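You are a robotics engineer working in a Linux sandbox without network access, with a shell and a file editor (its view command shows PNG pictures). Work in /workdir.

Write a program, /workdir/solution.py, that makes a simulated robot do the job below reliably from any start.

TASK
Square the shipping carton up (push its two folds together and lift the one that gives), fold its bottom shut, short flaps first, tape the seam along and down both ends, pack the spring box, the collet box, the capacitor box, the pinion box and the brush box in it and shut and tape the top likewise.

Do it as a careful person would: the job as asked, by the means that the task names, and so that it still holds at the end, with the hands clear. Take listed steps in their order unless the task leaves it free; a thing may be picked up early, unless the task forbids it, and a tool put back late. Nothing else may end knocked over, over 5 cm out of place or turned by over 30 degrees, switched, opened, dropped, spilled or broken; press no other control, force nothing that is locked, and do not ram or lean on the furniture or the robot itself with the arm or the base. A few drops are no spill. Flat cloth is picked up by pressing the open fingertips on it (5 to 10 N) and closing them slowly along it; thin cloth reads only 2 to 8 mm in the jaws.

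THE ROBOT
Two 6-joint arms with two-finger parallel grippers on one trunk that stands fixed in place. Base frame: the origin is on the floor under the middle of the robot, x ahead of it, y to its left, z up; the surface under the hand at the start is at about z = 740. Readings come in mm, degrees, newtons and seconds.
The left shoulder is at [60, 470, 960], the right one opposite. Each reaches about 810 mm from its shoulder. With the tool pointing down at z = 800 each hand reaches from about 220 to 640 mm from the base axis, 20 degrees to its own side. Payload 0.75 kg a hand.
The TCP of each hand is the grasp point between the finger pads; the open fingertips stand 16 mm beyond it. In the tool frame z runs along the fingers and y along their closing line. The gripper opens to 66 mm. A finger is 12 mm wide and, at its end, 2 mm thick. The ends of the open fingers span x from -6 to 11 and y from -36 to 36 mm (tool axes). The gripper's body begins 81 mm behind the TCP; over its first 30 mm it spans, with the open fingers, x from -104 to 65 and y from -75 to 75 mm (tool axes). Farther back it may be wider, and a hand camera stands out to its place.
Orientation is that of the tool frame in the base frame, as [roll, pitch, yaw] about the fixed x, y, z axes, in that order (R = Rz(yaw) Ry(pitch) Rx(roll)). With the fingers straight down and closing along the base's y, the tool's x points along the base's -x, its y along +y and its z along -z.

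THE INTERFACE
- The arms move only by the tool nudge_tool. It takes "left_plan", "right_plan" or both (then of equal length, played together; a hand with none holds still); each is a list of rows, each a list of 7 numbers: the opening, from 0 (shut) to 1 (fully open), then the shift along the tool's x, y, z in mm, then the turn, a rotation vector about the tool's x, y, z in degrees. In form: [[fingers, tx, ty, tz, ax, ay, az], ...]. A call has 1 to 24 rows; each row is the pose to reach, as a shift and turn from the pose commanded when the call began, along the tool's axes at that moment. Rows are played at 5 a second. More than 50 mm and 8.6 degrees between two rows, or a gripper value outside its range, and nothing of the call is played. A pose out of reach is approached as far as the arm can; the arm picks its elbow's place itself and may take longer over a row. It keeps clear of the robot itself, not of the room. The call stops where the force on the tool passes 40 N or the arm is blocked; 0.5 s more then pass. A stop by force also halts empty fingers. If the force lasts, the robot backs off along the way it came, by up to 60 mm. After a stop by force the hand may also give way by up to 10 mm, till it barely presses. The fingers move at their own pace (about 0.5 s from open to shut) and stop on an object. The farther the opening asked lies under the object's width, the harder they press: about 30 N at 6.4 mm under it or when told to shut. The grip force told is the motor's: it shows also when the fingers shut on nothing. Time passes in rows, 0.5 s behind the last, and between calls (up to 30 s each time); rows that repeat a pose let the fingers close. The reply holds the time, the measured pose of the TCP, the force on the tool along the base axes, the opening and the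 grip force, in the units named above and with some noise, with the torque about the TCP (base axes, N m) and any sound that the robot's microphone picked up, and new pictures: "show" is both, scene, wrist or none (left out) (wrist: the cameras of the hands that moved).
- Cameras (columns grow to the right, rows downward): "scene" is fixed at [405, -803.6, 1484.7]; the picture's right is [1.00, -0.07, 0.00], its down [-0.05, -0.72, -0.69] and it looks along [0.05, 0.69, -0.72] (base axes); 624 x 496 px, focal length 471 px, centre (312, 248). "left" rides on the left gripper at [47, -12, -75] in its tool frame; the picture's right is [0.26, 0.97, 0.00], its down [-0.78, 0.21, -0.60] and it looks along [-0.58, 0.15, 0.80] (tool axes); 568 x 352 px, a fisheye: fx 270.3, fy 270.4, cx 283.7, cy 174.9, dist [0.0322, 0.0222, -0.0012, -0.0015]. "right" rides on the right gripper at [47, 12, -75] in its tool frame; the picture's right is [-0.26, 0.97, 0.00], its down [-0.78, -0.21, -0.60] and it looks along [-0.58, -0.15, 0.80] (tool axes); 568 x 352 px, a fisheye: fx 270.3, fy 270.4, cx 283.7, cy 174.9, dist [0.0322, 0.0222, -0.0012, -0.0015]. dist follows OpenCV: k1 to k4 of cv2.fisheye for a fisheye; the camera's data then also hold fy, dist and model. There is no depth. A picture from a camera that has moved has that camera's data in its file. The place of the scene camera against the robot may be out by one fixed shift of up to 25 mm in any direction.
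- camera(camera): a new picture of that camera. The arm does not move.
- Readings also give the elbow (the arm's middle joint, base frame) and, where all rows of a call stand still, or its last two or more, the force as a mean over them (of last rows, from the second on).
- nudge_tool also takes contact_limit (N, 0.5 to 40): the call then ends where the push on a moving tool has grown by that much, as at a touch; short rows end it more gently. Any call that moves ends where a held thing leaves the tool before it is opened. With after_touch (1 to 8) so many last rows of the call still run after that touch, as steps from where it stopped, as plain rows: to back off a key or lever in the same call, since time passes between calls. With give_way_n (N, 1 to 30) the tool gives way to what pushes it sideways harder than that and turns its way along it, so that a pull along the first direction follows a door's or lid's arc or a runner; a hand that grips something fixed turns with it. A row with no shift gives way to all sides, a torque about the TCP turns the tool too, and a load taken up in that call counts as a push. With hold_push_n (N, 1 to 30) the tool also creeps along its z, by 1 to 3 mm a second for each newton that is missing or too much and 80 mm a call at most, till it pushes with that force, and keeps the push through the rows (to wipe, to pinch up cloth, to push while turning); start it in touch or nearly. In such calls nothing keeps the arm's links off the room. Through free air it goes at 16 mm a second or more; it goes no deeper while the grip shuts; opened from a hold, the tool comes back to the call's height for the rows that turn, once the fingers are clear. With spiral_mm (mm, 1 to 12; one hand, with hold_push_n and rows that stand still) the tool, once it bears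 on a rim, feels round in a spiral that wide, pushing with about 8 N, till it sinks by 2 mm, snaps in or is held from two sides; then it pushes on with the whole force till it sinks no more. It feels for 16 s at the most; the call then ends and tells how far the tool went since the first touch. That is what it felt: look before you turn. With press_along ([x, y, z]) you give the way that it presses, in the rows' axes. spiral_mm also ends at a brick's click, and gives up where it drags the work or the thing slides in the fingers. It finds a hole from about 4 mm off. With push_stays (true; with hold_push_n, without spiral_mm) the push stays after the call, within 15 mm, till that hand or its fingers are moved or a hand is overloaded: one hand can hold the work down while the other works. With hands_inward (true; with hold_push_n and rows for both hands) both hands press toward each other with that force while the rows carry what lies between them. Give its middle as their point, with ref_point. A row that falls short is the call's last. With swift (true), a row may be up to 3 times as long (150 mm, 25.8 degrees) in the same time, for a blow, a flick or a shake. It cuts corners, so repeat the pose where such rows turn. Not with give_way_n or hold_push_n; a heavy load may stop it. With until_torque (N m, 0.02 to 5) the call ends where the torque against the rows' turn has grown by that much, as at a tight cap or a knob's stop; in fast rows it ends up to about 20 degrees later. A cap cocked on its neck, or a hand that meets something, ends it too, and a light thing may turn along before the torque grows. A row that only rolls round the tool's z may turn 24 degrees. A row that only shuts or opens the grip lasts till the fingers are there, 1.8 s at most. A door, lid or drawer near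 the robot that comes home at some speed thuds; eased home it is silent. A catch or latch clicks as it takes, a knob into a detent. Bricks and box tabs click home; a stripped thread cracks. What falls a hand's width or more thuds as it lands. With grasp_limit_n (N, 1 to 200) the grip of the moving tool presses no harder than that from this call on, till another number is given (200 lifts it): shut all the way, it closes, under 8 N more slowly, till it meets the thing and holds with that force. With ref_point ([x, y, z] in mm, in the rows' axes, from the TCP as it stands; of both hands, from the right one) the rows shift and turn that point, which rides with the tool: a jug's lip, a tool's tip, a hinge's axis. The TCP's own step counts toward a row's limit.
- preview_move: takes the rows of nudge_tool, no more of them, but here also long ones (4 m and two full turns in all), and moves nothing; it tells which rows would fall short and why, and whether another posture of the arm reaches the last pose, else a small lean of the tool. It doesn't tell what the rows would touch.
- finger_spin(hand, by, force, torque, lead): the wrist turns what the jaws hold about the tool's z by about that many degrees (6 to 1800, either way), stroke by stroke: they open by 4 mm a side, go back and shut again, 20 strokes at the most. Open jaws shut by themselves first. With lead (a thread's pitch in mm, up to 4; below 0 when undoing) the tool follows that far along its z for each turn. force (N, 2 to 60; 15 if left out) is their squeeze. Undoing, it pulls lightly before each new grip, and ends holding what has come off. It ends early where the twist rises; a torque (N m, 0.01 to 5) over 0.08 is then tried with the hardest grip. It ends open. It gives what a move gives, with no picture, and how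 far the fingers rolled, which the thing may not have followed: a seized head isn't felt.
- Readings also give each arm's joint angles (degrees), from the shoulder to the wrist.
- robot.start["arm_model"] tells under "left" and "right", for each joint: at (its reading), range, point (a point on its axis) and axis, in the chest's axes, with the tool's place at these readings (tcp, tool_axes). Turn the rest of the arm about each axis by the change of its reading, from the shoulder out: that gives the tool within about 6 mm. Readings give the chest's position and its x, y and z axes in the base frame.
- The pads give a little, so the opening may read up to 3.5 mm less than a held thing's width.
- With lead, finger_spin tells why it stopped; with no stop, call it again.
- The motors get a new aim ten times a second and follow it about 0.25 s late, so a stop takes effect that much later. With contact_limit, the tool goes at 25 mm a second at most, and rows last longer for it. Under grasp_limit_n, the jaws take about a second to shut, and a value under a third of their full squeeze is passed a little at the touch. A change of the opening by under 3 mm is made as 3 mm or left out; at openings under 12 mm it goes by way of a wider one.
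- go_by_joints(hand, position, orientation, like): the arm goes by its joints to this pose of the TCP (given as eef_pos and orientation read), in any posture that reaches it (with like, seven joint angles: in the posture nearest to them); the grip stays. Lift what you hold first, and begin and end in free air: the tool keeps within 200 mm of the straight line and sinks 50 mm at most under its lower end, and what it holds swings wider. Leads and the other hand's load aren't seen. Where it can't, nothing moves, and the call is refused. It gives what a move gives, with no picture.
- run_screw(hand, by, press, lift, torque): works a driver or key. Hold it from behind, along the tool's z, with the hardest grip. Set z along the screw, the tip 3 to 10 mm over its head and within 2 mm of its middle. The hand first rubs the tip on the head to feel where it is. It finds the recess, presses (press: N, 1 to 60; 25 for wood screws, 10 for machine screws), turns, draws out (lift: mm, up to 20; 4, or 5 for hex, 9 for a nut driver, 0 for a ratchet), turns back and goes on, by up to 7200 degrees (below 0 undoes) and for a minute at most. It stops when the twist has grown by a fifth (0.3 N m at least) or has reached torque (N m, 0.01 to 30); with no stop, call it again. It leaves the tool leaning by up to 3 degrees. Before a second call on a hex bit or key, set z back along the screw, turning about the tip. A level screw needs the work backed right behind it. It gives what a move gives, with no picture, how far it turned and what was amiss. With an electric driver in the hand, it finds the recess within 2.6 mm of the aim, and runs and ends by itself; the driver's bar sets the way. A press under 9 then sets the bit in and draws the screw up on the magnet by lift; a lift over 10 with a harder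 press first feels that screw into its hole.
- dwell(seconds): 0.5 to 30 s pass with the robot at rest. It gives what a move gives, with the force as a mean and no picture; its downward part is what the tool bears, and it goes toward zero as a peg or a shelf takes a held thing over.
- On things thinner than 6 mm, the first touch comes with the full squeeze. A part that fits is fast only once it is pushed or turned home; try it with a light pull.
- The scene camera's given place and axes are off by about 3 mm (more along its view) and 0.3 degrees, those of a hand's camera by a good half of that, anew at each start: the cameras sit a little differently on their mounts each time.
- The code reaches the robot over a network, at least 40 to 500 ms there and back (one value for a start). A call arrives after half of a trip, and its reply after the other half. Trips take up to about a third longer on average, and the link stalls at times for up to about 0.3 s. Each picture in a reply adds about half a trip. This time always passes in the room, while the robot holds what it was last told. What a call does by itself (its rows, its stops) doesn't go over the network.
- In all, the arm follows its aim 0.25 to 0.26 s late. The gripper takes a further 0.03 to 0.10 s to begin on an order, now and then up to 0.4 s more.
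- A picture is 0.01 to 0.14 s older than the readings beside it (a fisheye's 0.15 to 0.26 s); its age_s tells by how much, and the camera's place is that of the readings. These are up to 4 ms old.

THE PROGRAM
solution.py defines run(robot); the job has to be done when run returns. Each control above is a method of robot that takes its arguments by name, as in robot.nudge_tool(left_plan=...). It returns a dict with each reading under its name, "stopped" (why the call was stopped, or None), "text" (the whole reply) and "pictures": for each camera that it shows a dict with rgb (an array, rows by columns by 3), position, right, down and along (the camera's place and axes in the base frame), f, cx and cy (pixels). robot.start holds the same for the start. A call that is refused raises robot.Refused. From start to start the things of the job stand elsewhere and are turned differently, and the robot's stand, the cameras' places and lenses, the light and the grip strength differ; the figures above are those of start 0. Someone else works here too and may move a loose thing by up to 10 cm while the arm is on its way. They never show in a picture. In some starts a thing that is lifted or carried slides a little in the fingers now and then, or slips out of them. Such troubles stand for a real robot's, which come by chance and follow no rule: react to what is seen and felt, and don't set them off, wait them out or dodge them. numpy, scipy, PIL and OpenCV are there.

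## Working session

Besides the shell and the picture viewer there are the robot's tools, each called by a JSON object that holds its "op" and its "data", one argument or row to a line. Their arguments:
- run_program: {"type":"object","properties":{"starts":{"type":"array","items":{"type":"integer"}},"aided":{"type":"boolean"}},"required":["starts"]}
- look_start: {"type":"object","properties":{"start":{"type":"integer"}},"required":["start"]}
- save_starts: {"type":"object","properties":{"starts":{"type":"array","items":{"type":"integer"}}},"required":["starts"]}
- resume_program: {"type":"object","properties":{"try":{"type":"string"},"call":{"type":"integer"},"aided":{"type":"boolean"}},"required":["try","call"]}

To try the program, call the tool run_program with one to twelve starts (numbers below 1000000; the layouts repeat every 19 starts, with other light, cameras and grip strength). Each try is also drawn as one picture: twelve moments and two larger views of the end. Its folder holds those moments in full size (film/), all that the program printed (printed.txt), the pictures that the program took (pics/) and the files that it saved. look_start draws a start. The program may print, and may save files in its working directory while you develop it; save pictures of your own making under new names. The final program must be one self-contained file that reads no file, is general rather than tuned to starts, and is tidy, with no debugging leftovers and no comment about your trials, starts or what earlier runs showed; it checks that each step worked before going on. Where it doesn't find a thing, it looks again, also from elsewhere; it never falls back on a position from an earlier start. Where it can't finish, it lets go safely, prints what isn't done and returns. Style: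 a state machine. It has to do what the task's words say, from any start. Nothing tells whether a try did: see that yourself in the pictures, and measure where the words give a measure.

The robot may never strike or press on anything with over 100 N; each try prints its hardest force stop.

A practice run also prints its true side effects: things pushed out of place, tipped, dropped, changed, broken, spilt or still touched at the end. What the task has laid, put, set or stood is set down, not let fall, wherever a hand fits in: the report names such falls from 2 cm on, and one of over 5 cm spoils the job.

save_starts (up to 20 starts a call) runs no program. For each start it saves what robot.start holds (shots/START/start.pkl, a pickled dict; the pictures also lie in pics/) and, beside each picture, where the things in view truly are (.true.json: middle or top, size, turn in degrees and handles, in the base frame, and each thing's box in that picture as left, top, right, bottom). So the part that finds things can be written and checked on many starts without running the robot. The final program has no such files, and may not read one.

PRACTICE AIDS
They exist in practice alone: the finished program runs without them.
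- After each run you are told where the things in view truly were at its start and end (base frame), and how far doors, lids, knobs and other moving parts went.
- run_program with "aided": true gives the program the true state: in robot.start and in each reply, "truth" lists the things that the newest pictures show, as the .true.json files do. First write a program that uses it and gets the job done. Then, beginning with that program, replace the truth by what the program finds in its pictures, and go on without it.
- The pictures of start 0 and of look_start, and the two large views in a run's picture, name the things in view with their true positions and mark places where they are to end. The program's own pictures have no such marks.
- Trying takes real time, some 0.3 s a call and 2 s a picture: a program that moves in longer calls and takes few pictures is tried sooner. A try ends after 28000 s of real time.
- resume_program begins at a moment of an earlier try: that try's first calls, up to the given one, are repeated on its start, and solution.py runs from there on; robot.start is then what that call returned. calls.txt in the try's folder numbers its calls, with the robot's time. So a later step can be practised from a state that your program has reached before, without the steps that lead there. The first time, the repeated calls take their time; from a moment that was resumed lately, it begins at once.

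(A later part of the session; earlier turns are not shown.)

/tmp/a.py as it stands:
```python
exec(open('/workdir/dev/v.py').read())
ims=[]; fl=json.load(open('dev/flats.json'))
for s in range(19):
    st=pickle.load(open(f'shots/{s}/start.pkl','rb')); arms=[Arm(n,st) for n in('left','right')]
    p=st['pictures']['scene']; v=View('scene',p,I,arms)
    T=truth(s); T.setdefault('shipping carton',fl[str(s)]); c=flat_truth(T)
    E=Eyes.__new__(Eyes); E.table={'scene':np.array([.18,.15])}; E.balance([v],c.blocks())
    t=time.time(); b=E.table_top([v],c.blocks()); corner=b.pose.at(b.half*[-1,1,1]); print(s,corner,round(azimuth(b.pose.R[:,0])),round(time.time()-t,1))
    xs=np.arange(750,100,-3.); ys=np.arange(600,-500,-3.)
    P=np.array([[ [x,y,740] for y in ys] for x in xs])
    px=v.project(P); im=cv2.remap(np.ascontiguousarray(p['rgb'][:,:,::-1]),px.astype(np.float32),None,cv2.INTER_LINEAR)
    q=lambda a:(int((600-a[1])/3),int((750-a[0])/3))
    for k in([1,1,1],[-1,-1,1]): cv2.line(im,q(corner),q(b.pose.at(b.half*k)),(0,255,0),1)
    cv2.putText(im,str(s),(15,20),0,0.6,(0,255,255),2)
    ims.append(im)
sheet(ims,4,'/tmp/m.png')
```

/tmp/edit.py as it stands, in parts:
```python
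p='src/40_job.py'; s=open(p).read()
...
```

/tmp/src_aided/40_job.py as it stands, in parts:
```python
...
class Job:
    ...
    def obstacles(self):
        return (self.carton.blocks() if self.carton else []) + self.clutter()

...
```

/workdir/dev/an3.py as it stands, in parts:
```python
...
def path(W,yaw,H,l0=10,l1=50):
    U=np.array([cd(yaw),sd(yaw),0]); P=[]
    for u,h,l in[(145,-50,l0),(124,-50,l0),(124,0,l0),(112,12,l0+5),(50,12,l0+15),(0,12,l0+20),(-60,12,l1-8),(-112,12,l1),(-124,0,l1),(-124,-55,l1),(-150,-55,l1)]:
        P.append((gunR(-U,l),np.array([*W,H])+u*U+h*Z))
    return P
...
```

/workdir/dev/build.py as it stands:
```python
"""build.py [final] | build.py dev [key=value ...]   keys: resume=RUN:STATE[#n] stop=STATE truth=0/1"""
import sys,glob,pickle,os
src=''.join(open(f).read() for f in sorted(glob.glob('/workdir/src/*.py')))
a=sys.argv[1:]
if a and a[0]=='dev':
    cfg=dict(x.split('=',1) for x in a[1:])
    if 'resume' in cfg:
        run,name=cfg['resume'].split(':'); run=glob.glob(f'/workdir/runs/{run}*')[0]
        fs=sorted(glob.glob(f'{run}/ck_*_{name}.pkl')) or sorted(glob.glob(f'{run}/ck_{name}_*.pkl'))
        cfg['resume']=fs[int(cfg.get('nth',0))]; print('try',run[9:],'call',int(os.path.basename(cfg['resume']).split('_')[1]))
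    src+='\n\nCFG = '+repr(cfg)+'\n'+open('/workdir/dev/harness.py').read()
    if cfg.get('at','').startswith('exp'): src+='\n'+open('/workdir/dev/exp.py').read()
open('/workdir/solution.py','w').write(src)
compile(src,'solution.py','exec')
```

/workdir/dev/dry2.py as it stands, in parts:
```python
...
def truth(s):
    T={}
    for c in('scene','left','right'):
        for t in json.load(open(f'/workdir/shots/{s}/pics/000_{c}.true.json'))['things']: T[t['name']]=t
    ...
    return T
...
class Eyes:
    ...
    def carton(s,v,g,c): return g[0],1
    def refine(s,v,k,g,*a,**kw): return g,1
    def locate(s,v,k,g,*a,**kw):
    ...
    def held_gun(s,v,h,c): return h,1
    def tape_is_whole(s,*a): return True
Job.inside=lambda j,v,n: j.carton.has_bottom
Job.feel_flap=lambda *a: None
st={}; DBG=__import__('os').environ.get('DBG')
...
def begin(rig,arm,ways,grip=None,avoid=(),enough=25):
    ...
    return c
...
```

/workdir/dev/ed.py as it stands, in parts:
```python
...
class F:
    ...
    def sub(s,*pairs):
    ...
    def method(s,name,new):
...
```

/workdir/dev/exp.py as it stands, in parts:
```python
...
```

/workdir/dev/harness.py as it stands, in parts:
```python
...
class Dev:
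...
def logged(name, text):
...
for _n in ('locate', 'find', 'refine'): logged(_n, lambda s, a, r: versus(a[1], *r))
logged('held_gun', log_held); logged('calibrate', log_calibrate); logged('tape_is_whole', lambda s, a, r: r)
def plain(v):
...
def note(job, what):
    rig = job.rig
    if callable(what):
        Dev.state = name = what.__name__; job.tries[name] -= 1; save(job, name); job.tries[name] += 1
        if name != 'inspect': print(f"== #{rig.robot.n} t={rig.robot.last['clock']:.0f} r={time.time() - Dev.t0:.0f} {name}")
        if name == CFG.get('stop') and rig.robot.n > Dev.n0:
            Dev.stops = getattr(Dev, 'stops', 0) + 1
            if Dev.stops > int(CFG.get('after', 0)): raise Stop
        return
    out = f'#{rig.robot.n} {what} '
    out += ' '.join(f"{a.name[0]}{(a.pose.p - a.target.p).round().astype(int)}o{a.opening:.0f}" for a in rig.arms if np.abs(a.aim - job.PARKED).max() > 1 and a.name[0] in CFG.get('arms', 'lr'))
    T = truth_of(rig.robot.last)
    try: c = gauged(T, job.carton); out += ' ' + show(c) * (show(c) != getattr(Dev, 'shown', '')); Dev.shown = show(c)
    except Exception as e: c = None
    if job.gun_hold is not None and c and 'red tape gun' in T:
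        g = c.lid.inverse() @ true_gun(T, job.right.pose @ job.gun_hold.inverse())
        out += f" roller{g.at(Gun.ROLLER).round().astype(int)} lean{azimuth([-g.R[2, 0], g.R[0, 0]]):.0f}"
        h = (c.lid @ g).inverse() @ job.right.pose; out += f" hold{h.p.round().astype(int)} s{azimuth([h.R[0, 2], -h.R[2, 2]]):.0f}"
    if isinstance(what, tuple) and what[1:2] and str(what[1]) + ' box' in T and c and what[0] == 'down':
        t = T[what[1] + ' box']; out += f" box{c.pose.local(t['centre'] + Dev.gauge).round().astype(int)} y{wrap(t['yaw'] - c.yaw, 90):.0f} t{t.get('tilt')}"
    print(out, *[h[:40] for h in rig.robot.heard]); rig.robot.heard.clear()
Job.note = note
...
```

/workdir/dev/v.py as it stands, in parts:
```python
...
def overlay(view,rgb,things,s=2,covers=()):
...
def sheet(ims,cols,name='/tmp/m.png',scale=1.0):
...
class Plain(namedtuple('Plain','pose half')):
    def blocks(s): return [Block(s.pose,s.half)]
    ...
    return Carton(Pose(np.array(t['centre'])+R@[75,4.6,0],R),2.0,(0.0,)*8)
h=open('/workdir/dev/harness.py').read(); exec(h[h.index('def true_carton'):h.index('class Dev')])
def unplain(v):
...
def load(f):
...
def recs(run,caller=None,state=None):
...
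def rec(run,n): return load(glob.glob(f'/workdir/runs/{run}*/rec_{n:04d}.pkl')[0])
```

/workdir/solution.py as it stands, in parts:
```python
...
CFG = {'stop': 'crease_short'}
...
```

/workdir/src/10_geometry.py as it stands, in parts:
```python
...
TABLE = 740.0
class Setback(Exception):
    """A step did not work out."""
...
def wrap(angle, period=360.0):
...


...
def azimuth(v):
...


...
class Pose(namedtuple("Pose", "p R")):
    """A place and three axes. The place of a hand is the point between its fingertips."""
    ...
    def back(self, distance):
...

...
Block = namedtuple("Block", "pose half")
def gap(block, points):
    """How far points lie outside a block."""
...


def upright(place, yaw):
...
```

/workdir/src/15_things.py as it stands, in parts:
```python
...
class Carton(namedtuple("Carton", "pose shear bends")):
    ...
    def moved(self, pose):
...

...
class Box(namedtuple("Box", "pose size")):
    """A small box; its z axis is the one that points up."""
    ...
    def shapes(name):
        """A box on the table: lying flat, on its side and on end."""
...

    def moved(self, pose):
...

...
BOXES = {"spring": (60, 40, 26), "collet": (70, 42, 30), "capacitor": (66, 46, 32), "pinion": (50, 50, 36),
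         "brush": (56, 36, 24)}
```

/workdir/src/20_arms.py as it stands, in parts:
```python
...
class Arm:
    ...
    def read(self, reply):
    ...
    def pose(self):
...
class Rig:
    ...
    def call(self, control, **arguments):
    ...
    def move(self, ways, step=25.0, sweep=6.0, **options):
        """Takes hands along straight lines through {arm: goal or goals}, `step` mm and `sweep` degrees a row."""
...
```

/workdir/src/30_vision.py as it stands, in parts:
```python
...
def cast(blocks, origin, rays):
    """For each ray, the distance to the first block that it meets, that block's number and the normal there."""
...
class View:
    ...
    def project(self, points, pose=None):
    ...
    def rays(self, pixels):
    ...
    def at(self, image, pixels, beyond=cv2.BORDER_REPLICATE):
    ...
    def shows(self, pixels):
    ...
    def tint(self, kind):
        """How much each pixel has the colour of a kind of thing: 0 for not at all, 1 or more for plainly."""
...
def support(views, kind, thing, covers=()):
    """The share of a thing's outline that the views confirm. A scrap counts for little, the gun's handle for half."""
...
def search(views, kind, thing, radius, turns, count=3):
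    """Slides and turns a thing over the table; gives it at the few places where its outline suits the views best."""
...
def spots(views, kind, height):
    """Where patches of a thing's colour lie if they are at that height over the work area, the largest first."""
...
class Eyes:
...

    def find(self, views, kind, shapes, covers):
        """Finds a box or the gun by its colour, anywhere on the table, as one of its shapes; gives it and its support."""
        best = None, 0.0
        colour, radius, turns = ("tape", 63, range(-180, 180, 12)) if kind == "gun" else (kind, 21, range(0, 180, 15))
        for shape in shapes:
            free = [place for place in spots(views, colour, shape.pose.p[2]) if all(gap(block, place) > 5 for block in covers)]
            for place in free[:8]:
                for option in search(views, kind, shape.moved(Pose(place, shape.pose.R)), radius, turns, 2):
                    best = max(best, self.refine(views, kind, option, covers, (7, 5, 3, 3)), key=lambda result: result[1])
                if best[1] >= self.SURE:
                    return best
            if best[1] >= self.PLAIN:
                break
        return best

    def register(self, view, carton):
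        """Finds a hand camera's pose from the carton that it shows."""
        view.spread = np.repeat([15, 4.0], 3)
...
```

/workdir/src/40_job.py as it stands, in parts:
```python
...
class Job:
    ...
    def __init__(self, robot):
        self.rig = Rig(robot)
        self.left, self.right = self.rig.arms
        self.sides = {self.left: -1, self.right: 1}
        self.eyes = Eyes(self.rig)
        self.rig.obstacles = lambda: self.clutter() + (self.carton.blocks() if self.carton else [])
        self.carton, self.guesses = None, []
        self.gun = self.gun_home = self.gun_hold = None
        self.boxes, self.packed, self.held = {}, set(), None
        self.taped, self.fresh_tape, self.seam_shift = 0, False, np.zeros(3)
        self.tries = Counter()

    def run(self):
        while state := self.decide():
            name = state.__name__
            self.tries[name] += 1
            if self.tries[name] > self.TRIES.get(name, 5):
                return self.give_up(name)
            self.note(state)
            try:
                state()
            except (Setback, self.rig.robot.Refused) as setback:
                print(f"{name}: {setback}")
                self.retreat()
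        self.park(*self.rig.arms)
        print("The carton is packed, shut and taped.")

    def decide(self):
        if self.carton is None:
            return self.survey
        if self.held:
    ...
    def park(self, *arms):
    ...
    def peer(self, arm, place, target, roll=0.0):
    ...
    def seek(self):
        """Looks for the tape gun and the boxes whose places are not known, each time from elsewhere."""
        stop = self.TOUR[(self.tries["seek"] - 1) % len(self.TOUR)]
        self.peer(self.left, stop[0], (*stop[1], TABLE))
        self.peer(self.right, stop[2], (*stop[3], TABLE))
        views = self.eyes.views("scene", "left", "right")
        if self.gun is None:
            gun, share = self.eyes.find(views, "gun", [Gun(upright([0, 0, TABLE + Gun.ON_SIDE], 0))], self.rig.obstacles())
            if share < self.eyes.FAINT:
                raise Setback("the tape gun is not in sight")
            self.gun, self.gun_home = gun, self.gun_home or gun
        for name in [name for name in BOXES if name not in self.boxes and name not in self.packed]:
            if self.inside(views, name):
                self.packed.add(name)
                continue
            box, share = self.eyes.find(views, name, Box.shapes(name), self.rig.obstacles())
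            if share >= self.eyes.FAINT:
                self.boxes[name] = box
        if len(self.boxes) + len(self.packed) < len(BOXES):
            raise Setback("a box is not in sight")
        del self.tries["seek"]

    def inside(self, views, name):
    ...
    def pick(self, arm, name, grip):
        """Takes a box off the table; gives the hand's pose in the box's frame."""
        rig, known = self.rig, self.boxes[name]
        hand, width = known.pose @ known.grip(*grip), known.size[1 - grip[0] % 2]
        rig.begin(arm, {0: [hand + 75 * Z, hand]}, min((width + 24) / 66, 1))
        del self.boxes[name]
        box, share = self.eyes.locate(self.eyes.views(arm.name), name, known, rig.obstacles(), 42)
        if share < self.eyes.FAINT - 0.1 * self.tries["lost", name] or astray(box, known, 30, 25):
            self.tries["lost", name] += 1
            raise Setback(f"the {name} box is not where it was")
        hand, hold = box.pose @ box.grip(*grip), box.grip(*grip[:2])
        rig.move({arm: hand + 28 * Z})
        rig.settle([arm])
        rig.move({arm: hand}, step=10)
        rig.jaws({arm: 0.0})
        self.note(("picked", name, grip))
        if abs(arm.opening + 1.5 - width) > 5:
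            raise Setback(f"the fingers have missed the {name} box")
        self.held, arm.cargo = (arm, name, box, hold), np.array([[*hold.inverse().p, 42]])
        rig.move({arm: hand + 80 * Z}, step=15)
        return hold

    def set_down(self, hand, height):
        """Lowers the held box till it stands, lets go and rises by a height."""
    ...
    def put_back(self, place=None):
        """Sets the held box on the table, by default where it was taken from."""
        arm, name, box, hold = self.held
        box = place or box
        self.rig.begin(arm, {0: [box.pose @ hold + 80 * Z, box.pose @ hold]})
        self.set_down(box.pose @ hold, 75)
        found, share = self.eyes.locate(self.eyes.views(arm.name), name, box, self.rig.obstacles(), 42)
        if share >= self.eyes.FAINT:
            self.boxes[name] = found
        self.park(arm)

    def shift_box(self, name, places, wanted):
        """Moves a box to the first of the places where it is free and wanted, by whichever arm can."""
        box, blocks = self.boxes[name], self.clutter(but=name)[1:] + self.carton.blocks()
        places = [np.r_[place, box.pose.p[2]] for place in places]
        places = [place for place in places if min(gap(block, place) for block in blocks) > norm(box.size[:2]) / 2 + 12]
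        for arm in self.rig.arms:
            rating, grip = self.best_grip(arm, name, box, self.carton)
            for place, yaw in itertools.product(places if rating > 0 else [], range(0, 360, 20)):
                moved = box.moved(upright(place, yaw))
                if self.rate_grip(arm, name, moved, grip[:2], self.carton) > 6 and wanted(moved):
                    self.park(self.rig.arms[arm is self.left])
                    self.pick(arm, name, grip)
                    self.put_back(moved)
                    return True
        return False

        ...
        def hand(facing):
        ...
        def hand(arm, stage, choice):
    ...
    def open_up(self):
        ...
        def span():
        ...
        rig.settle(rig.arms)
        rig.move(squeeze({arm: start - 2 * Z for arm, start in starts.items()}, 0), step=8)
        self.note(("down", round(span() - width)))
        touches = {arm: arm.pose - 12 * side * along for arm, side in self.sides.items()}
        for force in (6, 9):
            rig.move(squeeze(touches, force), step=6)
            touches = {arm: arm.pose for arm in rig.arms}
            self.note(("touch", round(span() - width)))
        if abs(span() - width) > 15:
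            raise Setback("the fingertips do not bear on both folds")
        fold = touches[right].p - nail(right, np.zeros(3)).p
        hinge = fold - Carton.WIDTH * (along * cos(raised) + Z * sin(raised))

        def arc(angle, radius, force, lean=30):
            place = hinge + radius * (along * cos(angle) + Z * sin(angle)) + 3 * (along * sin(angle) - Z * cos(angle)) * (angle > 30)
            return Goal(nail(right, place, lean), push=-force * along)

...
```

View /tmp/m.png

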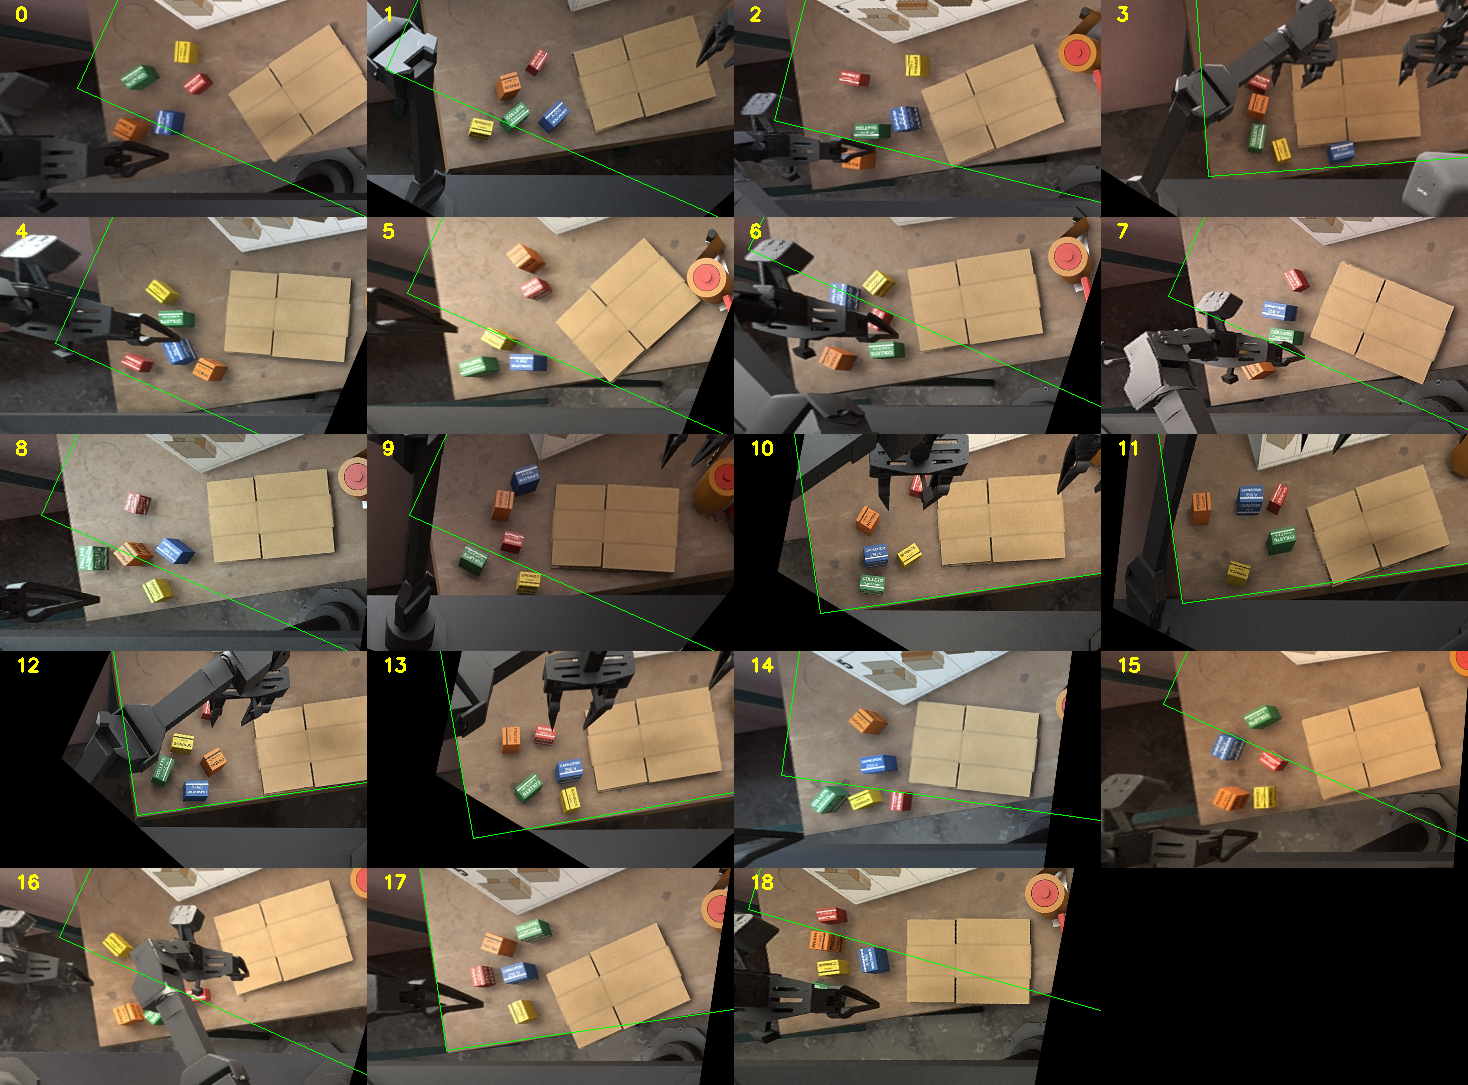

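```bash
cd /workdir; cat > /tmp/e.py <<'E'
import sys; sys.path.insert(0,'/workdir/dev')
from ed import F
f=F('30')
f.method('table_top','''
    def table_top(self, views, covers):
        """The table as a block, from where its colour ends toward the robot and toward the left."""
        points = np.array(list(itertools.product(range(150, 600, 5), range(-450, 600, 5), [TABLE])))
        votes, steps = np.full(len(points), -0.05), np.arange(-800, 900, 5)
        for view in views:
            pixels = view.project(points)
            free = cast(covers, view.pose.p, view.rays(pixels))[0] > 1e5
            votes += (view.at(view.tint("table"), pixels) - 0.5) * view.shows(pixels) * free
        options, half = [], np.array([400.0, 800, 50])
        for yaw in range(-24, 25, 2):
            frame = upright(TABLE * Z, yaw)
            local = frame.local(points)
            totals = np.histogram2d(-local[:, 0], local[:, 1], steps, weights=votes)[0].cumsum(0).cumsum(1)
            front, left = steps[1:][list(np.unravel_index(totals.argmax(), totals.shape))]
            options.append((totals.max(), Block(frame @ upright([-front, left, 0] + half * [1, -1, -1], 0), half)))
        return max(options, key=lambda option: option[0])[1]
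''')
E
python /tmp/e.py
sed -i "s/E.table_top(\[v\],c.blocks())/E.table_top([v],c.blocks()+[Box.shapes(n)[0].moved(upright(T[n+' box']['centre'],T[n+' box']['yaw'])).blocks()[0] for n in BOXES if n+' box' in T])/" /tmp/a.py; python /tmp/a.py | tr '\n' ';'
```

```text
0 [210.6 261.9 740. ] 8 0.1;1 [246.9 362.9 740. ] 8 0.1;2 [185.4 369.4 740. ] 8 0.1;3 [199.3 270.4 740. ] 8 0.1;4 [142.  247.2 740. ] 8 0.1;5 [203.7 346.7 740. ] 8 0.1;6 [229.8 304.9 740. ] 8 0.1;7 [180.8 270.5 740. ] 10 0.1;8 [193.1 350.3 740. ] 8 0.1;9 [258.5 389.  740. ] 4 0.1;10 [214.3 343.2 740. ] 8 0.1;11 [237.7 356.6 740. ] 8 0.1;12 [255.7 192.5 740. ] 8 0.1;13 [196.5 290.2 740. ] 8 0.1;14 [195.3 389.8 740. ] 10 0.1;15 [234.1 310.6 740. ] 8 0.1;16 [219.2 308.5 740. ] 8 0.1;17 [200.9 366.5 740. ] 8 0.1;18 [250.  424.9 740. ] 10 0.1;
```

View /tmp/m.png

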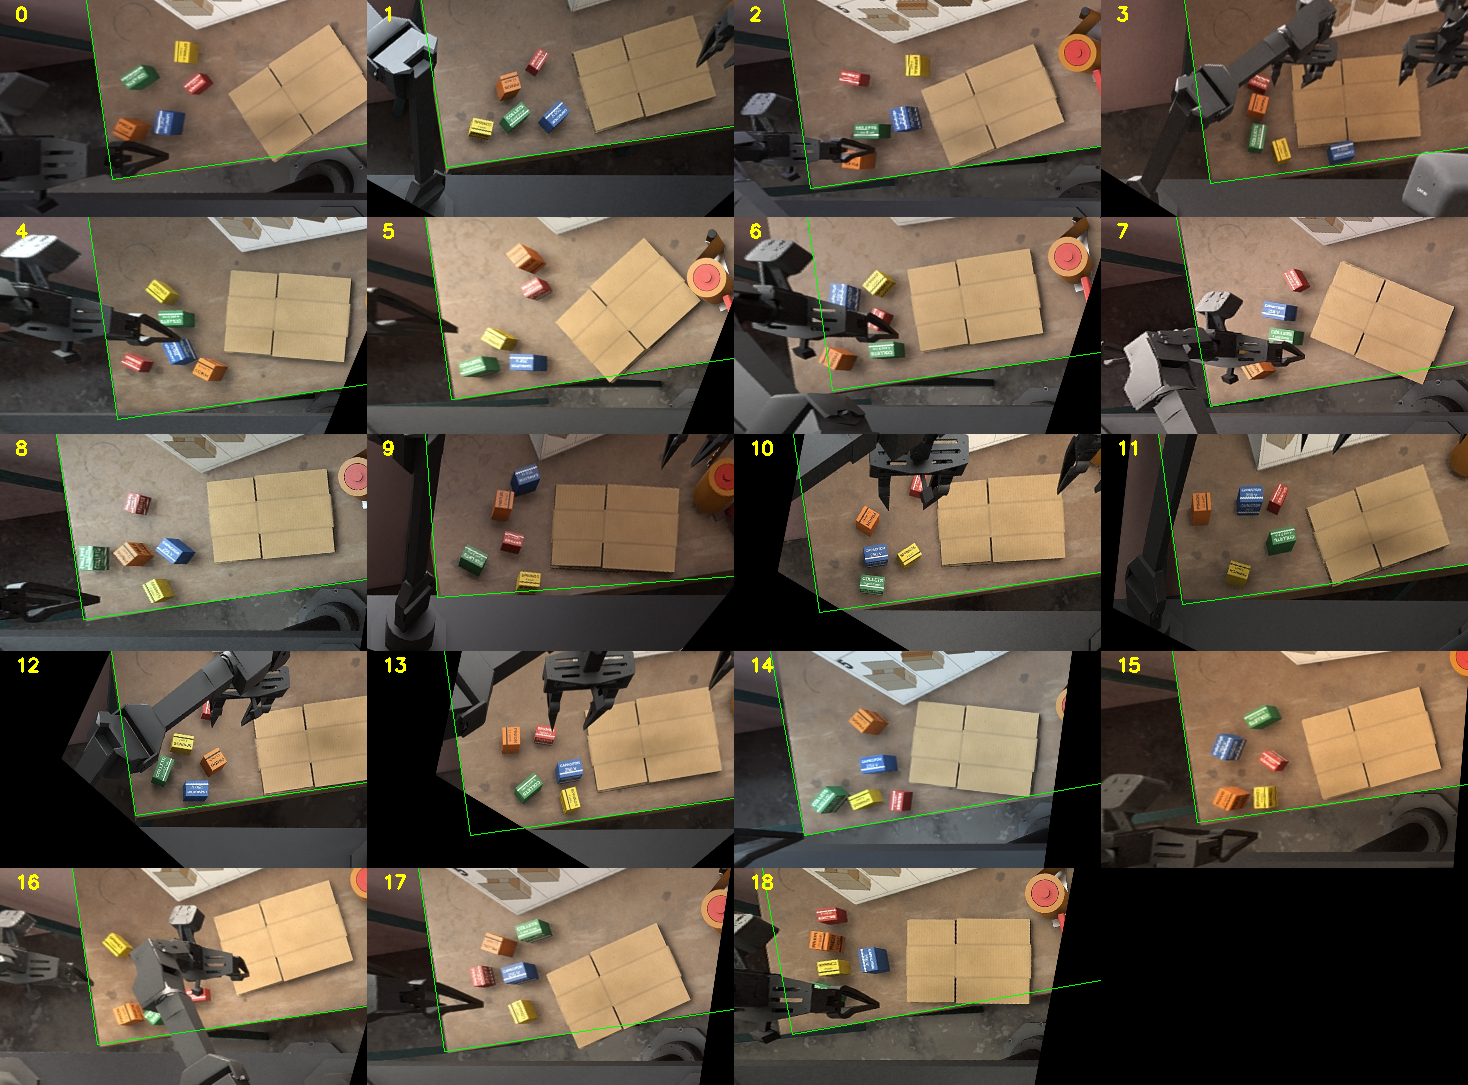

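```bash
cd /workdir; cat > /tmp/e.py <<'E'
import sys,json; sys.path.insert(0,'/workdir/dev')
from ed import F
json.dump({i:c for i,c in enumerate([(210,262),(247,363),(185,369),(199,270),(142,247),(204,347),(222,365),(181,270),(193,350),(240,370),(214,343),(238,357),(256,192),(196,290),(195,390),(234,310),(219,308),(201,366),(250,425)])},open('/workdir/dev/tables.json','w'))
F('/workdir/dev/dry2.py').sub("    def tape_is_whole(s,*a): return True","""    def tape_is_whole(s,*a): return True
    def table_top(s,*a):
        half=np.array([400.,800,50]); return Block(upright([*json.load(open('/workdir/dev/tables.json'))[n],TABLE],8)@upright(half*[1,-1,-1],0),half)""")
F('/workdir/dev/harness.py').sub("logged('held_gun', log_held)","logged('table_top', lambda s, a, r: f'{r.pose.at(r.half * [-1, 1, 1])[:2]} {azimuth(r.pose.R[:, 0]):.0f}')\nlogged('held_gun', log_held)")
f=F('30')
f.method('find','''
    def find(self, views, kind, shapes, covers):
        """Finds a box or the gun by its colour, as one of its shapes, the first by preference; gives it and its support."""
        best = None, 0.0
        colour, radius, turns = ("tape", 63, range(-180, 180, 12)) if kind == "gun" else (kind, 21, range(0, 180, 15))
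        for shape in shapes:
            free = [place for place in spots(views, colour, shape.pose.p[2]) if all(gap(block, place) > 5 for block in covers)]
            for place in free[:8]:
                for option in search(views, kind, shape.moved(Pose(place, shape.pose.R)), radius, turns, 2):
                    thing, share = self.refine(views, kind, option, covers, (7, 5, 3, 3))
                    best = max(best, (thing, share - 0.15 * (shape is not shapes[0])), key=lambda result: result[1])
                if best[1] >= self.SURE:
                    return best
            if best[1] >= self.PLAIN:
                break
        return best
''')
f=F('40')
f.sub('''        self.carton, self.guesses = None, []
        self.gun =''','''        self.carton, self.guesses, self.table = None, [], None
        self.gun =''',
'''        self.peer(self.left, stop[0], (*stop[1], TABLE))
        self.peer(self.right, stop[2], (*stop[3], TABLE))
        views = self.eyes.views("scene", "left", "right")
        if self.gun is None:''','''        self.park(*self.rig.arms)
        views = self.eyes.views("scene")
        self.peer(self.left, stop[0], (*stop[1], TABLE))
        self.peer(self.right, stop[2], (*stop[3], TABLE))
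        views += self.eyes.views("left", "right")
        if self.gun is None:''',
'''            raise Setback("a box is not in sight")
''','''            raise Setback("a box is not in sight")
        self.table = self.table or self.eyes.table_top(views, self.rig.obstacles()[1:])
''',
'''        rig.begin(arm, {0: [hand + 75 * Z, hand]}, min((width + 24) / 66, 1))''','''        rig.begin(arm, {0: [hand.back(85), hand + 28 * Z, hand]}, min((width + 24) / 66, 1))''',
'''        places = [np.r_[place, box.pose.p[2]] for place in places]
''','''        places = [np.r_[place, box.pose.p[2]] for place in places if gap(self.table, np.r_[place, TABLE - 50]) < -42]
''',
'''        self.set_down(box.pose @ hold, 75)
''','''        self.set_down(box.pose @ hold, 45)
        self.rig.move({arm: (box.pose @ hold).back(85)})
''')
E
python /tmp/e.py
cat > /tmp/a.py <<'E'
exec(open('/workdir/dev/v.py').read())
for r in list(recs('087',caller='seek'))+list(recs('086',caller='seek')):
    out=r.name[4:]
    for n in BOXES:
        if n in r.boxes: continue
        t=r.truth.get(n+' box'); 
        b,s=r.E.find(r.views,n,Box.shapes(n),r.covers+r.carton.blocks())
        out+=f' | {n[:3]} {s:.2f}'+(f" {(b.pose.p-t['centre']-r.gauge).round().astype(int)} y{wrap(azimuth(b.pose.R[:,0])-t['yaw'],90):.0f}" if b and t else ' ?')
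    print(out)
for r in recs('087',caller='pick'):
    out=r.name[4:]
    for n in BOXES:
        if n in r.boxes: continue
        t=r.truth.get(n+' box')
        if not t: continue
        b,s=r.E.locate(r.views,n,Box.shapes(n)[0].moved(upright(np.array(t['centre'])+[5,-4,0],t['yaw']+4)),r.covers,42)
        out+=f' | {n[:3]} {s:.2f}'+(f" {(b.pose.p-t['centre']-r.gauge).round().astype(int)} y{wrap(azimuth(b.pose.R[:,0])-t['yaw'],90):.0f}" if b and t else ' ?')
    print(out)
E
timeout 550 python /tmp/a.py
```

```text
start0:43 | spr 0.93 [ 1 -1  0] y-1 | col 0.95 [ 4 -4  0] y1 | cap 0.85 [ 2 -5  0] y2 | pin 0.89 [3 1 0] y-1 | bru 0.90 [ 3 -2  0] y1
start0:90 | spr 0.00 ?
start0:95 | spr 0.00 ?
start0:100 | spr 0.00 ?
start0:107 | spr 0.00 ?
start0:112 | spr 0.00 ?
start0:117 | spr 0.00 ?
start0:122 | spr 0.00 ?
start0:129 | spr 0.00 ?
start12:40 | spr 0.95 [3 0 0] y-0 | col 0.96 [ 4 -1  0] y-0 | cap 0.92 [ 3 -2  0] y-1 | pin 0.95 [ 3 -1  0] y1 | bru 0.95 [ 2 -3  0] y-0
start12:65 | spr 0.00 ?
start12:70 | spr 0.00 ?
start12:75 | spr 0.00 ?
start12:82 | spr 0.00 ?
start12:87 | spr 0.00 ?
start12:92 | spr 0.00 ?
start12:97 | spr 0.00 ?
start12:104 | spr 0.00 ?
start5:41 | spr 0.95 [4 3 0] y-1 | col 0.90 [8 6 0] y-5 | cap 0.95 [4 4 0] y0 | pin 0.83 [ 7 -3  0] y-1 | bru 0.90 [5 0 0] y-2
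start5:51 | pin 0.82 [ 6 -3  0] y-1
start5:61 | pin 0.82 [ 7 -2  0] y-2
start5:145 | spr 0.95 [4 3 0] y-1
start5:170 | spr 0.87 [11 -1  0] y-1
start5:175 | spr 0.91 [6 1 0] y-2
start5:180 | spr 0.00 ?
start5:187 | spr 0.00 ?
start5:192 | spr 0.88 [11  0  0] y-1
start5:197 | spr 0.90 [6 1 0] y-2
start5:202 | spr 0.00 ?
start5:209 | spr 0.00 ?
start18:43 | spr 0.90 [ 2 -2  0] y-0 | col 0.69 [-16 -11   0] y-1 | cap 0.92 [ 4 -6  0] y-4 | pin 0.91 [ 3 -2  0] y0 | bru 0.94 [ 2 -2  0] y-1
start0:46 | cap 0.92 [ 3 -1  0] y0
start0:68 | spr 0.89 [ 2 -2  0] y-0
start12:43 | spr 0.91 [3 2 0] y-0
start5:44 | pin 0.82 [ 6 -5  0] y-1
start5:54 | pin 0.82 [ 6 -4  0] y-1
start5:64 | cap 0.92 [6 1 0] y-1
start5:81 | bru 0.88 [ 6 -2  0] y-2
start5:138 | spr 0.91 [7 2 0] y-2
start5:148 | spr 0.91 [8 2 0] y-2
```

```bash
cd /workdir; grep -n -A22 "== #.*slide" runs/087_start5/printed.txt | cut -c1-220; echo; sed -n '/def open_up/,/def place/p' old/src_aided/40_job.py | head -70; ls runs/087_start5 runs/087_start5/film
```

```text
32:== #98 t=248 r=154 slide
33-   locate 0.88 d[0 0 0] y-1 w0 b0/0/0/0  C[ 462 -184  747] y-48 t0 w2 b-0/0/0/0 
34-#107 [(20, -1), (10, -1)] l[-2  1  0]o0 r[-5  0  0]o0 C[ 462 -184  747] y-48 t1 w2 b0/0/0/0
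35-#108 dragged l[ 0  4 -2]o0 r[1 0 2]o0 C[459 -84 747] y-77 t0 w2 b0/0/0/0
36-   carton 0.98 d[0 0 0] y-1 w0 b0/0/0/-0  C[459 -83 747] y-78 t0 w2 b0/0/0/0 
37-== #114 t=286 r=182 open_up
38-   locate 0.94 d[ 0 -1  0] y-1 w0 b0/0/0/-0  C[458 -83 746] y-78 t0 w2 b0/0/0/0 
39-#123 ('down', 22) l[-4  2  0]o2 r[0 5 4]o14 C[458 -83 746] y-78 t0 w2 b0/0/0/0
40-#124 ('touch', -15) l[2 4 0]o2 r[-7 15  1]o14 C[457 -76 747] y-79 t0 w2 b0/0/0/0
41-#125 ('touch', -18) l[0 0 0]o1 r[-2  3 -1]o15 C[456 -75 747] y-80 t0 w2 b0/0/0/0
42-open_up: the fingertips do not bear on both folds
43-   carton 0.99 d[ 1 -1  1] y-1 w0 b-1/2/1/0  C[450 -52 747] y-81 t0 w2 b-0/0/0/-0 
44-== #134 t=328 r=212 clear
45-   locate spr 0.55 d[7 3 0] y-2 
46-clear: the spring box is not where it was
47-== #140 t=346 r=221 seek
48-   find spr 0.71 d[4 4 0] y-1 
49-== #145 t=353 r=228 clear
50-   locate spr 0.55 d[7 3 0] y-1 
51-#152 ('picked', 'spring', (0, 0, 0)) l[ 0  3 -2]o39 C[450 -52 747] y-81 t0 w2 b-1/0/0/-0 thud
52-#159 ('down', 'spring') l[-2 -1 -1]o39 C[450 -53 747] y-82 t0 w2 b-1/2/0/-0 box[-374    7  -89] y-7 t1
53-   locate spr 0.25 d[12 -1  0] y-2 
54-== #164 t=397 r=250 seek

    def open_up(self):
        """Pushes the flat carton's folds together and lifts the right one till the short walls stand."""
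        rig, left, right = self.rig, self.left, self.right
        carton = self.look()
        along, _, front = carton.pose.R.T
        openings = {left: 3.0, right: 14.0}

        def nail(arm, place, lean=30):
            outward = self.sides[arm] * along
            return leaning(place + (openings[arm] / 2 + 2) * (outward * cos(lean) - Z * sin(lean)), outward, lean, front)

        def on_table(arm, place):
            return nail(arm, np.r_[place[:2], TABLE + (openings[arm] + 4) * sin(30)])

        spots = {arm: on_table(arm, carton.corner(side, side) + 14 * side * along) for arm, side in self.sides.items()}
        for arm, spot in spots.items():
            rig.begin(arm, {0: [spot + 70 * Z, spot]}, openings[arm] / 66)
        rig.move({arm: spot + 20 * Z for arm, spot in spots.items()})
        rig.settle(rig.arms)
        rig.move({arm: Goal(spot - 3 * Z, push=-3 * Z) for arm, spot in spots.items()}, step=8)
        stop, level = left.pose, right.pose.p[2] - spots[right].p[2]
        hinge = carton.corner(1, -1) + along * (along @ (stop.p - spots[left].p) - 12)
        hinge[2] = TABLE + Carton.BOARD + level

        def arc(angle, radius, force, lean=30):
            place = hinge + radius * (along * cos(angle) + Z * sin(angle)) + 3 * (along * sin(angle) - Z * cos(angle)) * (angle > 30)
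            return Goal(nail(right, place, lean), push=-force * along)

        def held(force):
            return Goal(stop, push=0.8 * force * along - 6 * Z)

        rig.move({left: held(6), right: arc(2, 150, 7)._replace(push=-7 * along - Z)}, step=8)
        rig.move({left: [held(8), held(20)], right: [arc(11, 150, 8), arc(11, 150, 19)]}, step=8)
        self.note("pushed")
        rig.move({left: [held(12), held(8), held(5)], right: [arc(20, 148, 12), arc(30, 146, 8), arc(45, 142, 5)]}, step=8)
        self.note("45")
        steps = [(60, 138, 3, 35), (75, 135, 3, 45), (88, 135, 3, 52)]
        rig.move({left: held(4), right: [arc(*step) for step in steps]}, step=10)
        self.note("88")
        rig.wait(8)
        rig.move({left: held(1), right: [arc(angle, 138, 0, 40) for angle in (70, 50, 30, 20)]}, step=12)
        rig.move({left: stop + 90 * Z - 25 * along, right: [arc(20, 185, 0, 40), arc(45, 230, 0, 35)]}, step=20)
        self.park(left, right)
        self.look(carton._replace(shear=34.0, pose=carton.pose + 38 * Z - 12 * along))
        return self.stand_up

    def stand_up(self):
        """Takes the lying carton by its upper bottom flap and stands it on its top flaps."""
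        carton = self.carton
        self.carry(carton, self.at_work(carton, -58))
        self.look(self.at_work(carton, -58)._replace(shear=35.0))
        return self.square_up

    def carry(self, carton, target):
        """Moves the carton by a long flap to where the target stands."""
        rig, arm, lying = self.rig, self.right, carton.pose.R[2, 2] < 0.5
        taken = Carton.LEFT if lying else Carton.RIGHT
        flap = carton.flap(taken)
        ways = {}
        for dip, lean, along, facing in itertools.product((25, 35, 45) if lying else (0,), (0, -20, 20, -40),
                                                          (-55,) if lying else (0, -45, 45), (1, -1)):
            hold = pinch(flap, along, 35, lean, facing).turned(flap.R[:, 0], -dip) - 0.3 * dip * Z
            goal = pinch(target.flap(taken), along, 35, lean, facing)
            height = goal.p[2] + (65 if lying else 20)
            ways[dip, lean, along, facing] = [hold.back(80), hold, hold + (height - hold.p[2]) * Z, goal + (height - goal.p[2]) * Z,
                                              goal, goal.back(75)]
        choice = rig.begin(arm, ways, 1.0)
        self.note(choice)
        _, hold, raised, above, goal, after = ways[choice]
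        rig.move({arm: hold}, step=15)
runs/087_start5:
calls.txt
ck_0000_survey.pkl
ck_0035_seek.pkl
ck_0041_clear.pkl
ck_0046_seek.pkl
ck_0051_clear.pkl
ck_0056_seek.pkl
ck_0061_clear.pkl
ck_0077_clear.pkl
ck_0098_slide.pkl
ck_0109_inspect.pkl
ck_0114_open_up.pkl
ck_0129_inspect.pkl
ck_0134_clear.pkl
ck_0140_seek.pkl
ck_0145_clear.pkl
ck_0164_seek.pkl
ck_0170_seek.pkl
ck_0175_seek.pkl
ck_0182_seek.pkl
ck_0187_seek.pkl
ck_0192_seek.pkl
ck_0197_seek.pkl
ck_0204_seek.pkl
film
film.png
pics
printed.txt
rec_0007.pkl
rec_0010.pkl
rec_0012.pkl
rec_0014.pkl
rec_0017.pkl
rec_0020.pkl
rec_0024.pkl
rec_0026.pkl
rec_0028.pkl
rec_0031.pkl
rec_0033.pkl
rec_0035.pkl
rec_0041.pkl
rec_0044.pkl
rec_0051.pkl
rec_0054.pkl
rec_0061.pkl
rec_0064.pkl
rec_0075.pkl
rec_0081.pkl
rec_0096.pkl
rec_0105.pkl
rec_0114.pkl
rec_0119.pkl
rec_0134.pkl
rec_0138.pkl
rec_0145.pkl
rec_0148.pkl
rec_0162.pkl
rec_0170.pkl
rec_0175.pkl
rec_0180.pkl
rec_0187.pkl
rec_0192.pkl
rec_0197.pkl
rec_0202.pkl
rec_0209.pkl
solution.py

runs/087_start5/film:
00_0s.png
01_25s.png
02_73s.png
03_96s.png
04_132s.png
05_159s.png
06_228s.png
07_282s.png
08_353s.png
09_415s.png
10_464s.png
11_478s.png
```

```bash
cd /workdir; cat runs/086_start18/printed.txt | cut -c1-200 | head -70; cat > /tmp/a.py <<'E'
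exec(open('/workdir/dev/v.py').read())
r=rec('087_start5',119)
ims=[overlay(v,v.rgb,[('carton',r.carton)],s=2 if v.name!='scene' else 1) for v in r.views]
sheet(ims[1:],1)
E
python /tmp/a.py
```

```text
== #0 t=0 r=0 survey
   locate car 0.97 at [ 469. -111.  747.] ? 
solution.py:1887: RuntimeWarning: Mean of empty slice.
  A, B = np.array(A), np.array(B); R = Rotation.align_vectors(B - B.mean(0), A - A.mean(0))[0].as_matrix(); p = B.mean(0) - R @ A.mean(0)
numpy/_core/_methods.py:144: RuntimeWarning: invalid value encountered in scalar divide
  ret = ret.dtype.type(ret / rcount)
   locate car 0.96 at [ 468. -112.  747.] ? 
   calibrate gauge [-2.4  2.4  0.4] [ 0.4  0.2  0.1 -0.9 -0.4 -1.9] [ 0.4 -0.3 -2.1] [-0.4 -0.1 -0.1  1.6  0.9 -0.1] [ 0.3  0.8 -2.3] 
== #37 t=104 r=56 seek
   find gun 0.88 d[ 0 -2  0] y0 5s
   find spr 0.90 d[ 2 -2  0] y-0 
   find col 0.69 d[-16 -11   0] y-1 
   find cap 0.90 d[ 4 -6  0] y-5 
   find pin 0.81 d[ 3 -3  0] y-0 
   find bru 0.92 d[ 2 -2  0] y-1 
== #43 t=116 r=70 clear
   refine cap 0.92 d[ 4 -2  0] y-1 
#50 ('picked', 'capacitor', (0, 0, 0)) l[ 0  1 -2]o45 C[ 460 -118  747] y-90 t0 w2 b0/0/0/0
#56 ('down', 'capacitor') l[-1  1 -1]o45 C[ 460 -118  747] y-90 t0 w2 b-0/0/0/0 box[-301   10   54] y0 t1
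   refine cap 0.92 d[ 0 -2  0] y-0 
== #61 t=171 r=100 open_up
   locate 0.94 d[ 0 -1  0] y-0 w0 b0/0/0/0  C[ 460 -118  747] y-90 t0 w2 b-0/0/0/0 
#74 pushed l[-25 -29   1]o3 r[-18  40   4]o14 C[ 457 -127  747] y-85 t0 w2 b-0/0/0/0
#75 45 l[-23 -26   0]o1 r[-6 10 -2]o14 
#76 88 l[-23 -25   0]o1 r[-4  6  2]o14 C[ 458 -127  747] y-85 t0 w2 b0/0/0/0
   carton 0.98 d[-2  0  0] y-1 w0 b0/-0/0/-0  C[ 458 -127  747] y-85 t0 w2 b-0/0/0/0 
== #84 t=232 r=135 open_up
   locate 0.95 d[ 0 -1  0] y-0 w0 b0/-0/0/0  C[ 457 -127  747] y-85 t0 w2 b-0/0/0/0 
#94 pushed l[0 1 0]o0 r[-2  9  1]o11 C[ 456 -104  758] y-85 t0 w11 b-0/0/0/0
#95 45 l[ 0  1 -1]o0 r[ 2 -4  0]o13 C[457 -88 793] y-85 t0 w40 b-0/0/0/0
#96 88 l[ 0  2 -1]o0 r[ 10 -10  14]o14 C[456 -43 819] y-84 t1 w81 b-0/0/0/0
   carton 0.96 d[-1 -1  1] y-0 w1 b3/1/-0/4  C[ 459 -101  769] y-86 t0 w19 b-0/0/0/0 
== #104 t=288 r=174 clear
   refine cap 0.92 d[ 0 -2  0] y-0 
#112 ('picked', 'capacitor', (0, 0, 0)) l[-1  0  0]o45 C[ 458 -101  769] y-86 t0 w19 b3/0/0/0
#117 ('down', 'capacitor') l[ 0  2 -1]o45  box[-288  -13   30] y17 t0
   refine cap 0.92 d[ 0 -3  0] y-0 
== #122 t=334 r=196 open_up
   locate 0.79 d[ 1 -2 -1] y-0 w-1 b3/1/0/6  C[ 458 -101  769] y-86 t0 w19 b-0/0/0/0 
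#134 pushed l[-22 -24   0]o2 r[-19  43   4]o13 C[444 -85 800] y-84 t0 w48 b-0/0/0/0
#135 45 l[-22 -22   0]o1 r[-6  9 -4]o13 C[447 -72 819] y-83 t6 w50 b-0/0/0/0
#136 88 l[-20 -16  -1]o0 r[ 12 -19  -1]o12 C[454 -38 837] y-79 t10 w69 b-0/0/0/0
!! STOP 138 stopped in row 16 (right hand): the force on the tool passed its limit at 40 N (the readings are from after the stop); the commanded pose is now the measured on
open_up: stopped in row 16 (right hand): the force on the tool passed its limit at 40 N (the readings are from after the stop); the commanded pose is now the measured one
   carton car 0.16 at [597.  57. 776.] ? 
inspect: the carton is not in sight
   carton car 0.17 at [427. -35. 766.] ? 
inspect: the carton is not in sight
   carton car 0.19 at [611. -51. 785.] ? 3s
inspect: the carton is not in sight
   carton car 0.10 at [590. -96. 799.] ? 
inspect: the carton is not in sight
   carton car 0.14 at [ 444. -112.  751.] ? 
inspect: the carton is not in sight
Giving up at 'inspect': the bottom is not shut and taped; the spring box is not packed; the collet box is not packed; the capacitor box is not packed; the pinion box is not packed; the brush box is no
end r=296 cpu=29
```

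```bash
cd /workdir; cat > /tmp/e.py <<'E'
import sys,json; sys.path.insert(0,'/workdir/dev')
from ed import F
F('/workdir/dev/harness.py').sub("""    print(out, *[h[:40]""","""    for name in CFG.get('snap', '').split(',') if CFG.get('snap') and Dev.state in CFG.get('snapin', Dev.state) else []:
        cv2.imwrite(f'snap_{rig.robot.n:04d}_{name}.png', np.asarray(rig.call('camera', camera=name)['pictures'][name]['rgb'])[:, :, ::-1])
    print(out, *[h[:40]""")
F('40').sub('''        if abs(span() - width) > 15:''','''        if abs(span() - width) > 25:''')
E
python /tmp/e.py; python dev/build.py dev resume=087_start5:open_up stop=inspect snap=left,right
cat > /tmp/a.py <<'E'
exec(open('/workdir/dev/v.py').read())
for n in(41,114,145,162,170):
    r=rec('087_start5',n); print(n,{k[:3]:np.round(t['centre']).astype(int).tolist() for k,t in r.truth.items() if k.endswith('box')})
E
python /tmp/a.py
```

```text
try runs/087_start5 call 114
41 {'spr': [374, 194, 753], 'col': [292, 251, 755], 'cap': [305, 105, 756], 'pin': [607, 109, 758], 'bru': [522, 89, 752]}
114 {'col': [292, 251, 755], 'pin': [607, 109, 758], 'spr': [374, 194, 753], 'cap': [398, 280, 756], 'bru': [487, 249, 752]}
145 {'spr': [374, 194, 753], 'col': [292, 251, 755], 'cap': [398, 280, 756], 'pin': [607, 109, 758], 'bru': [487, 249, 752]}
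162 {'spr': [482, 338, 753], 'col': [292, 251, 755], 'cap': [398, 280, 756], 'pin': [607, 109, 758], 'bru': [487, 249, 752]}
170 {'spr': [482, 338, 753], 'col': [292, 251, 755], 'cap': [398, 280, 756], 'pin': [607, 109, 758], 'bru': [487, 249, 752]}
```

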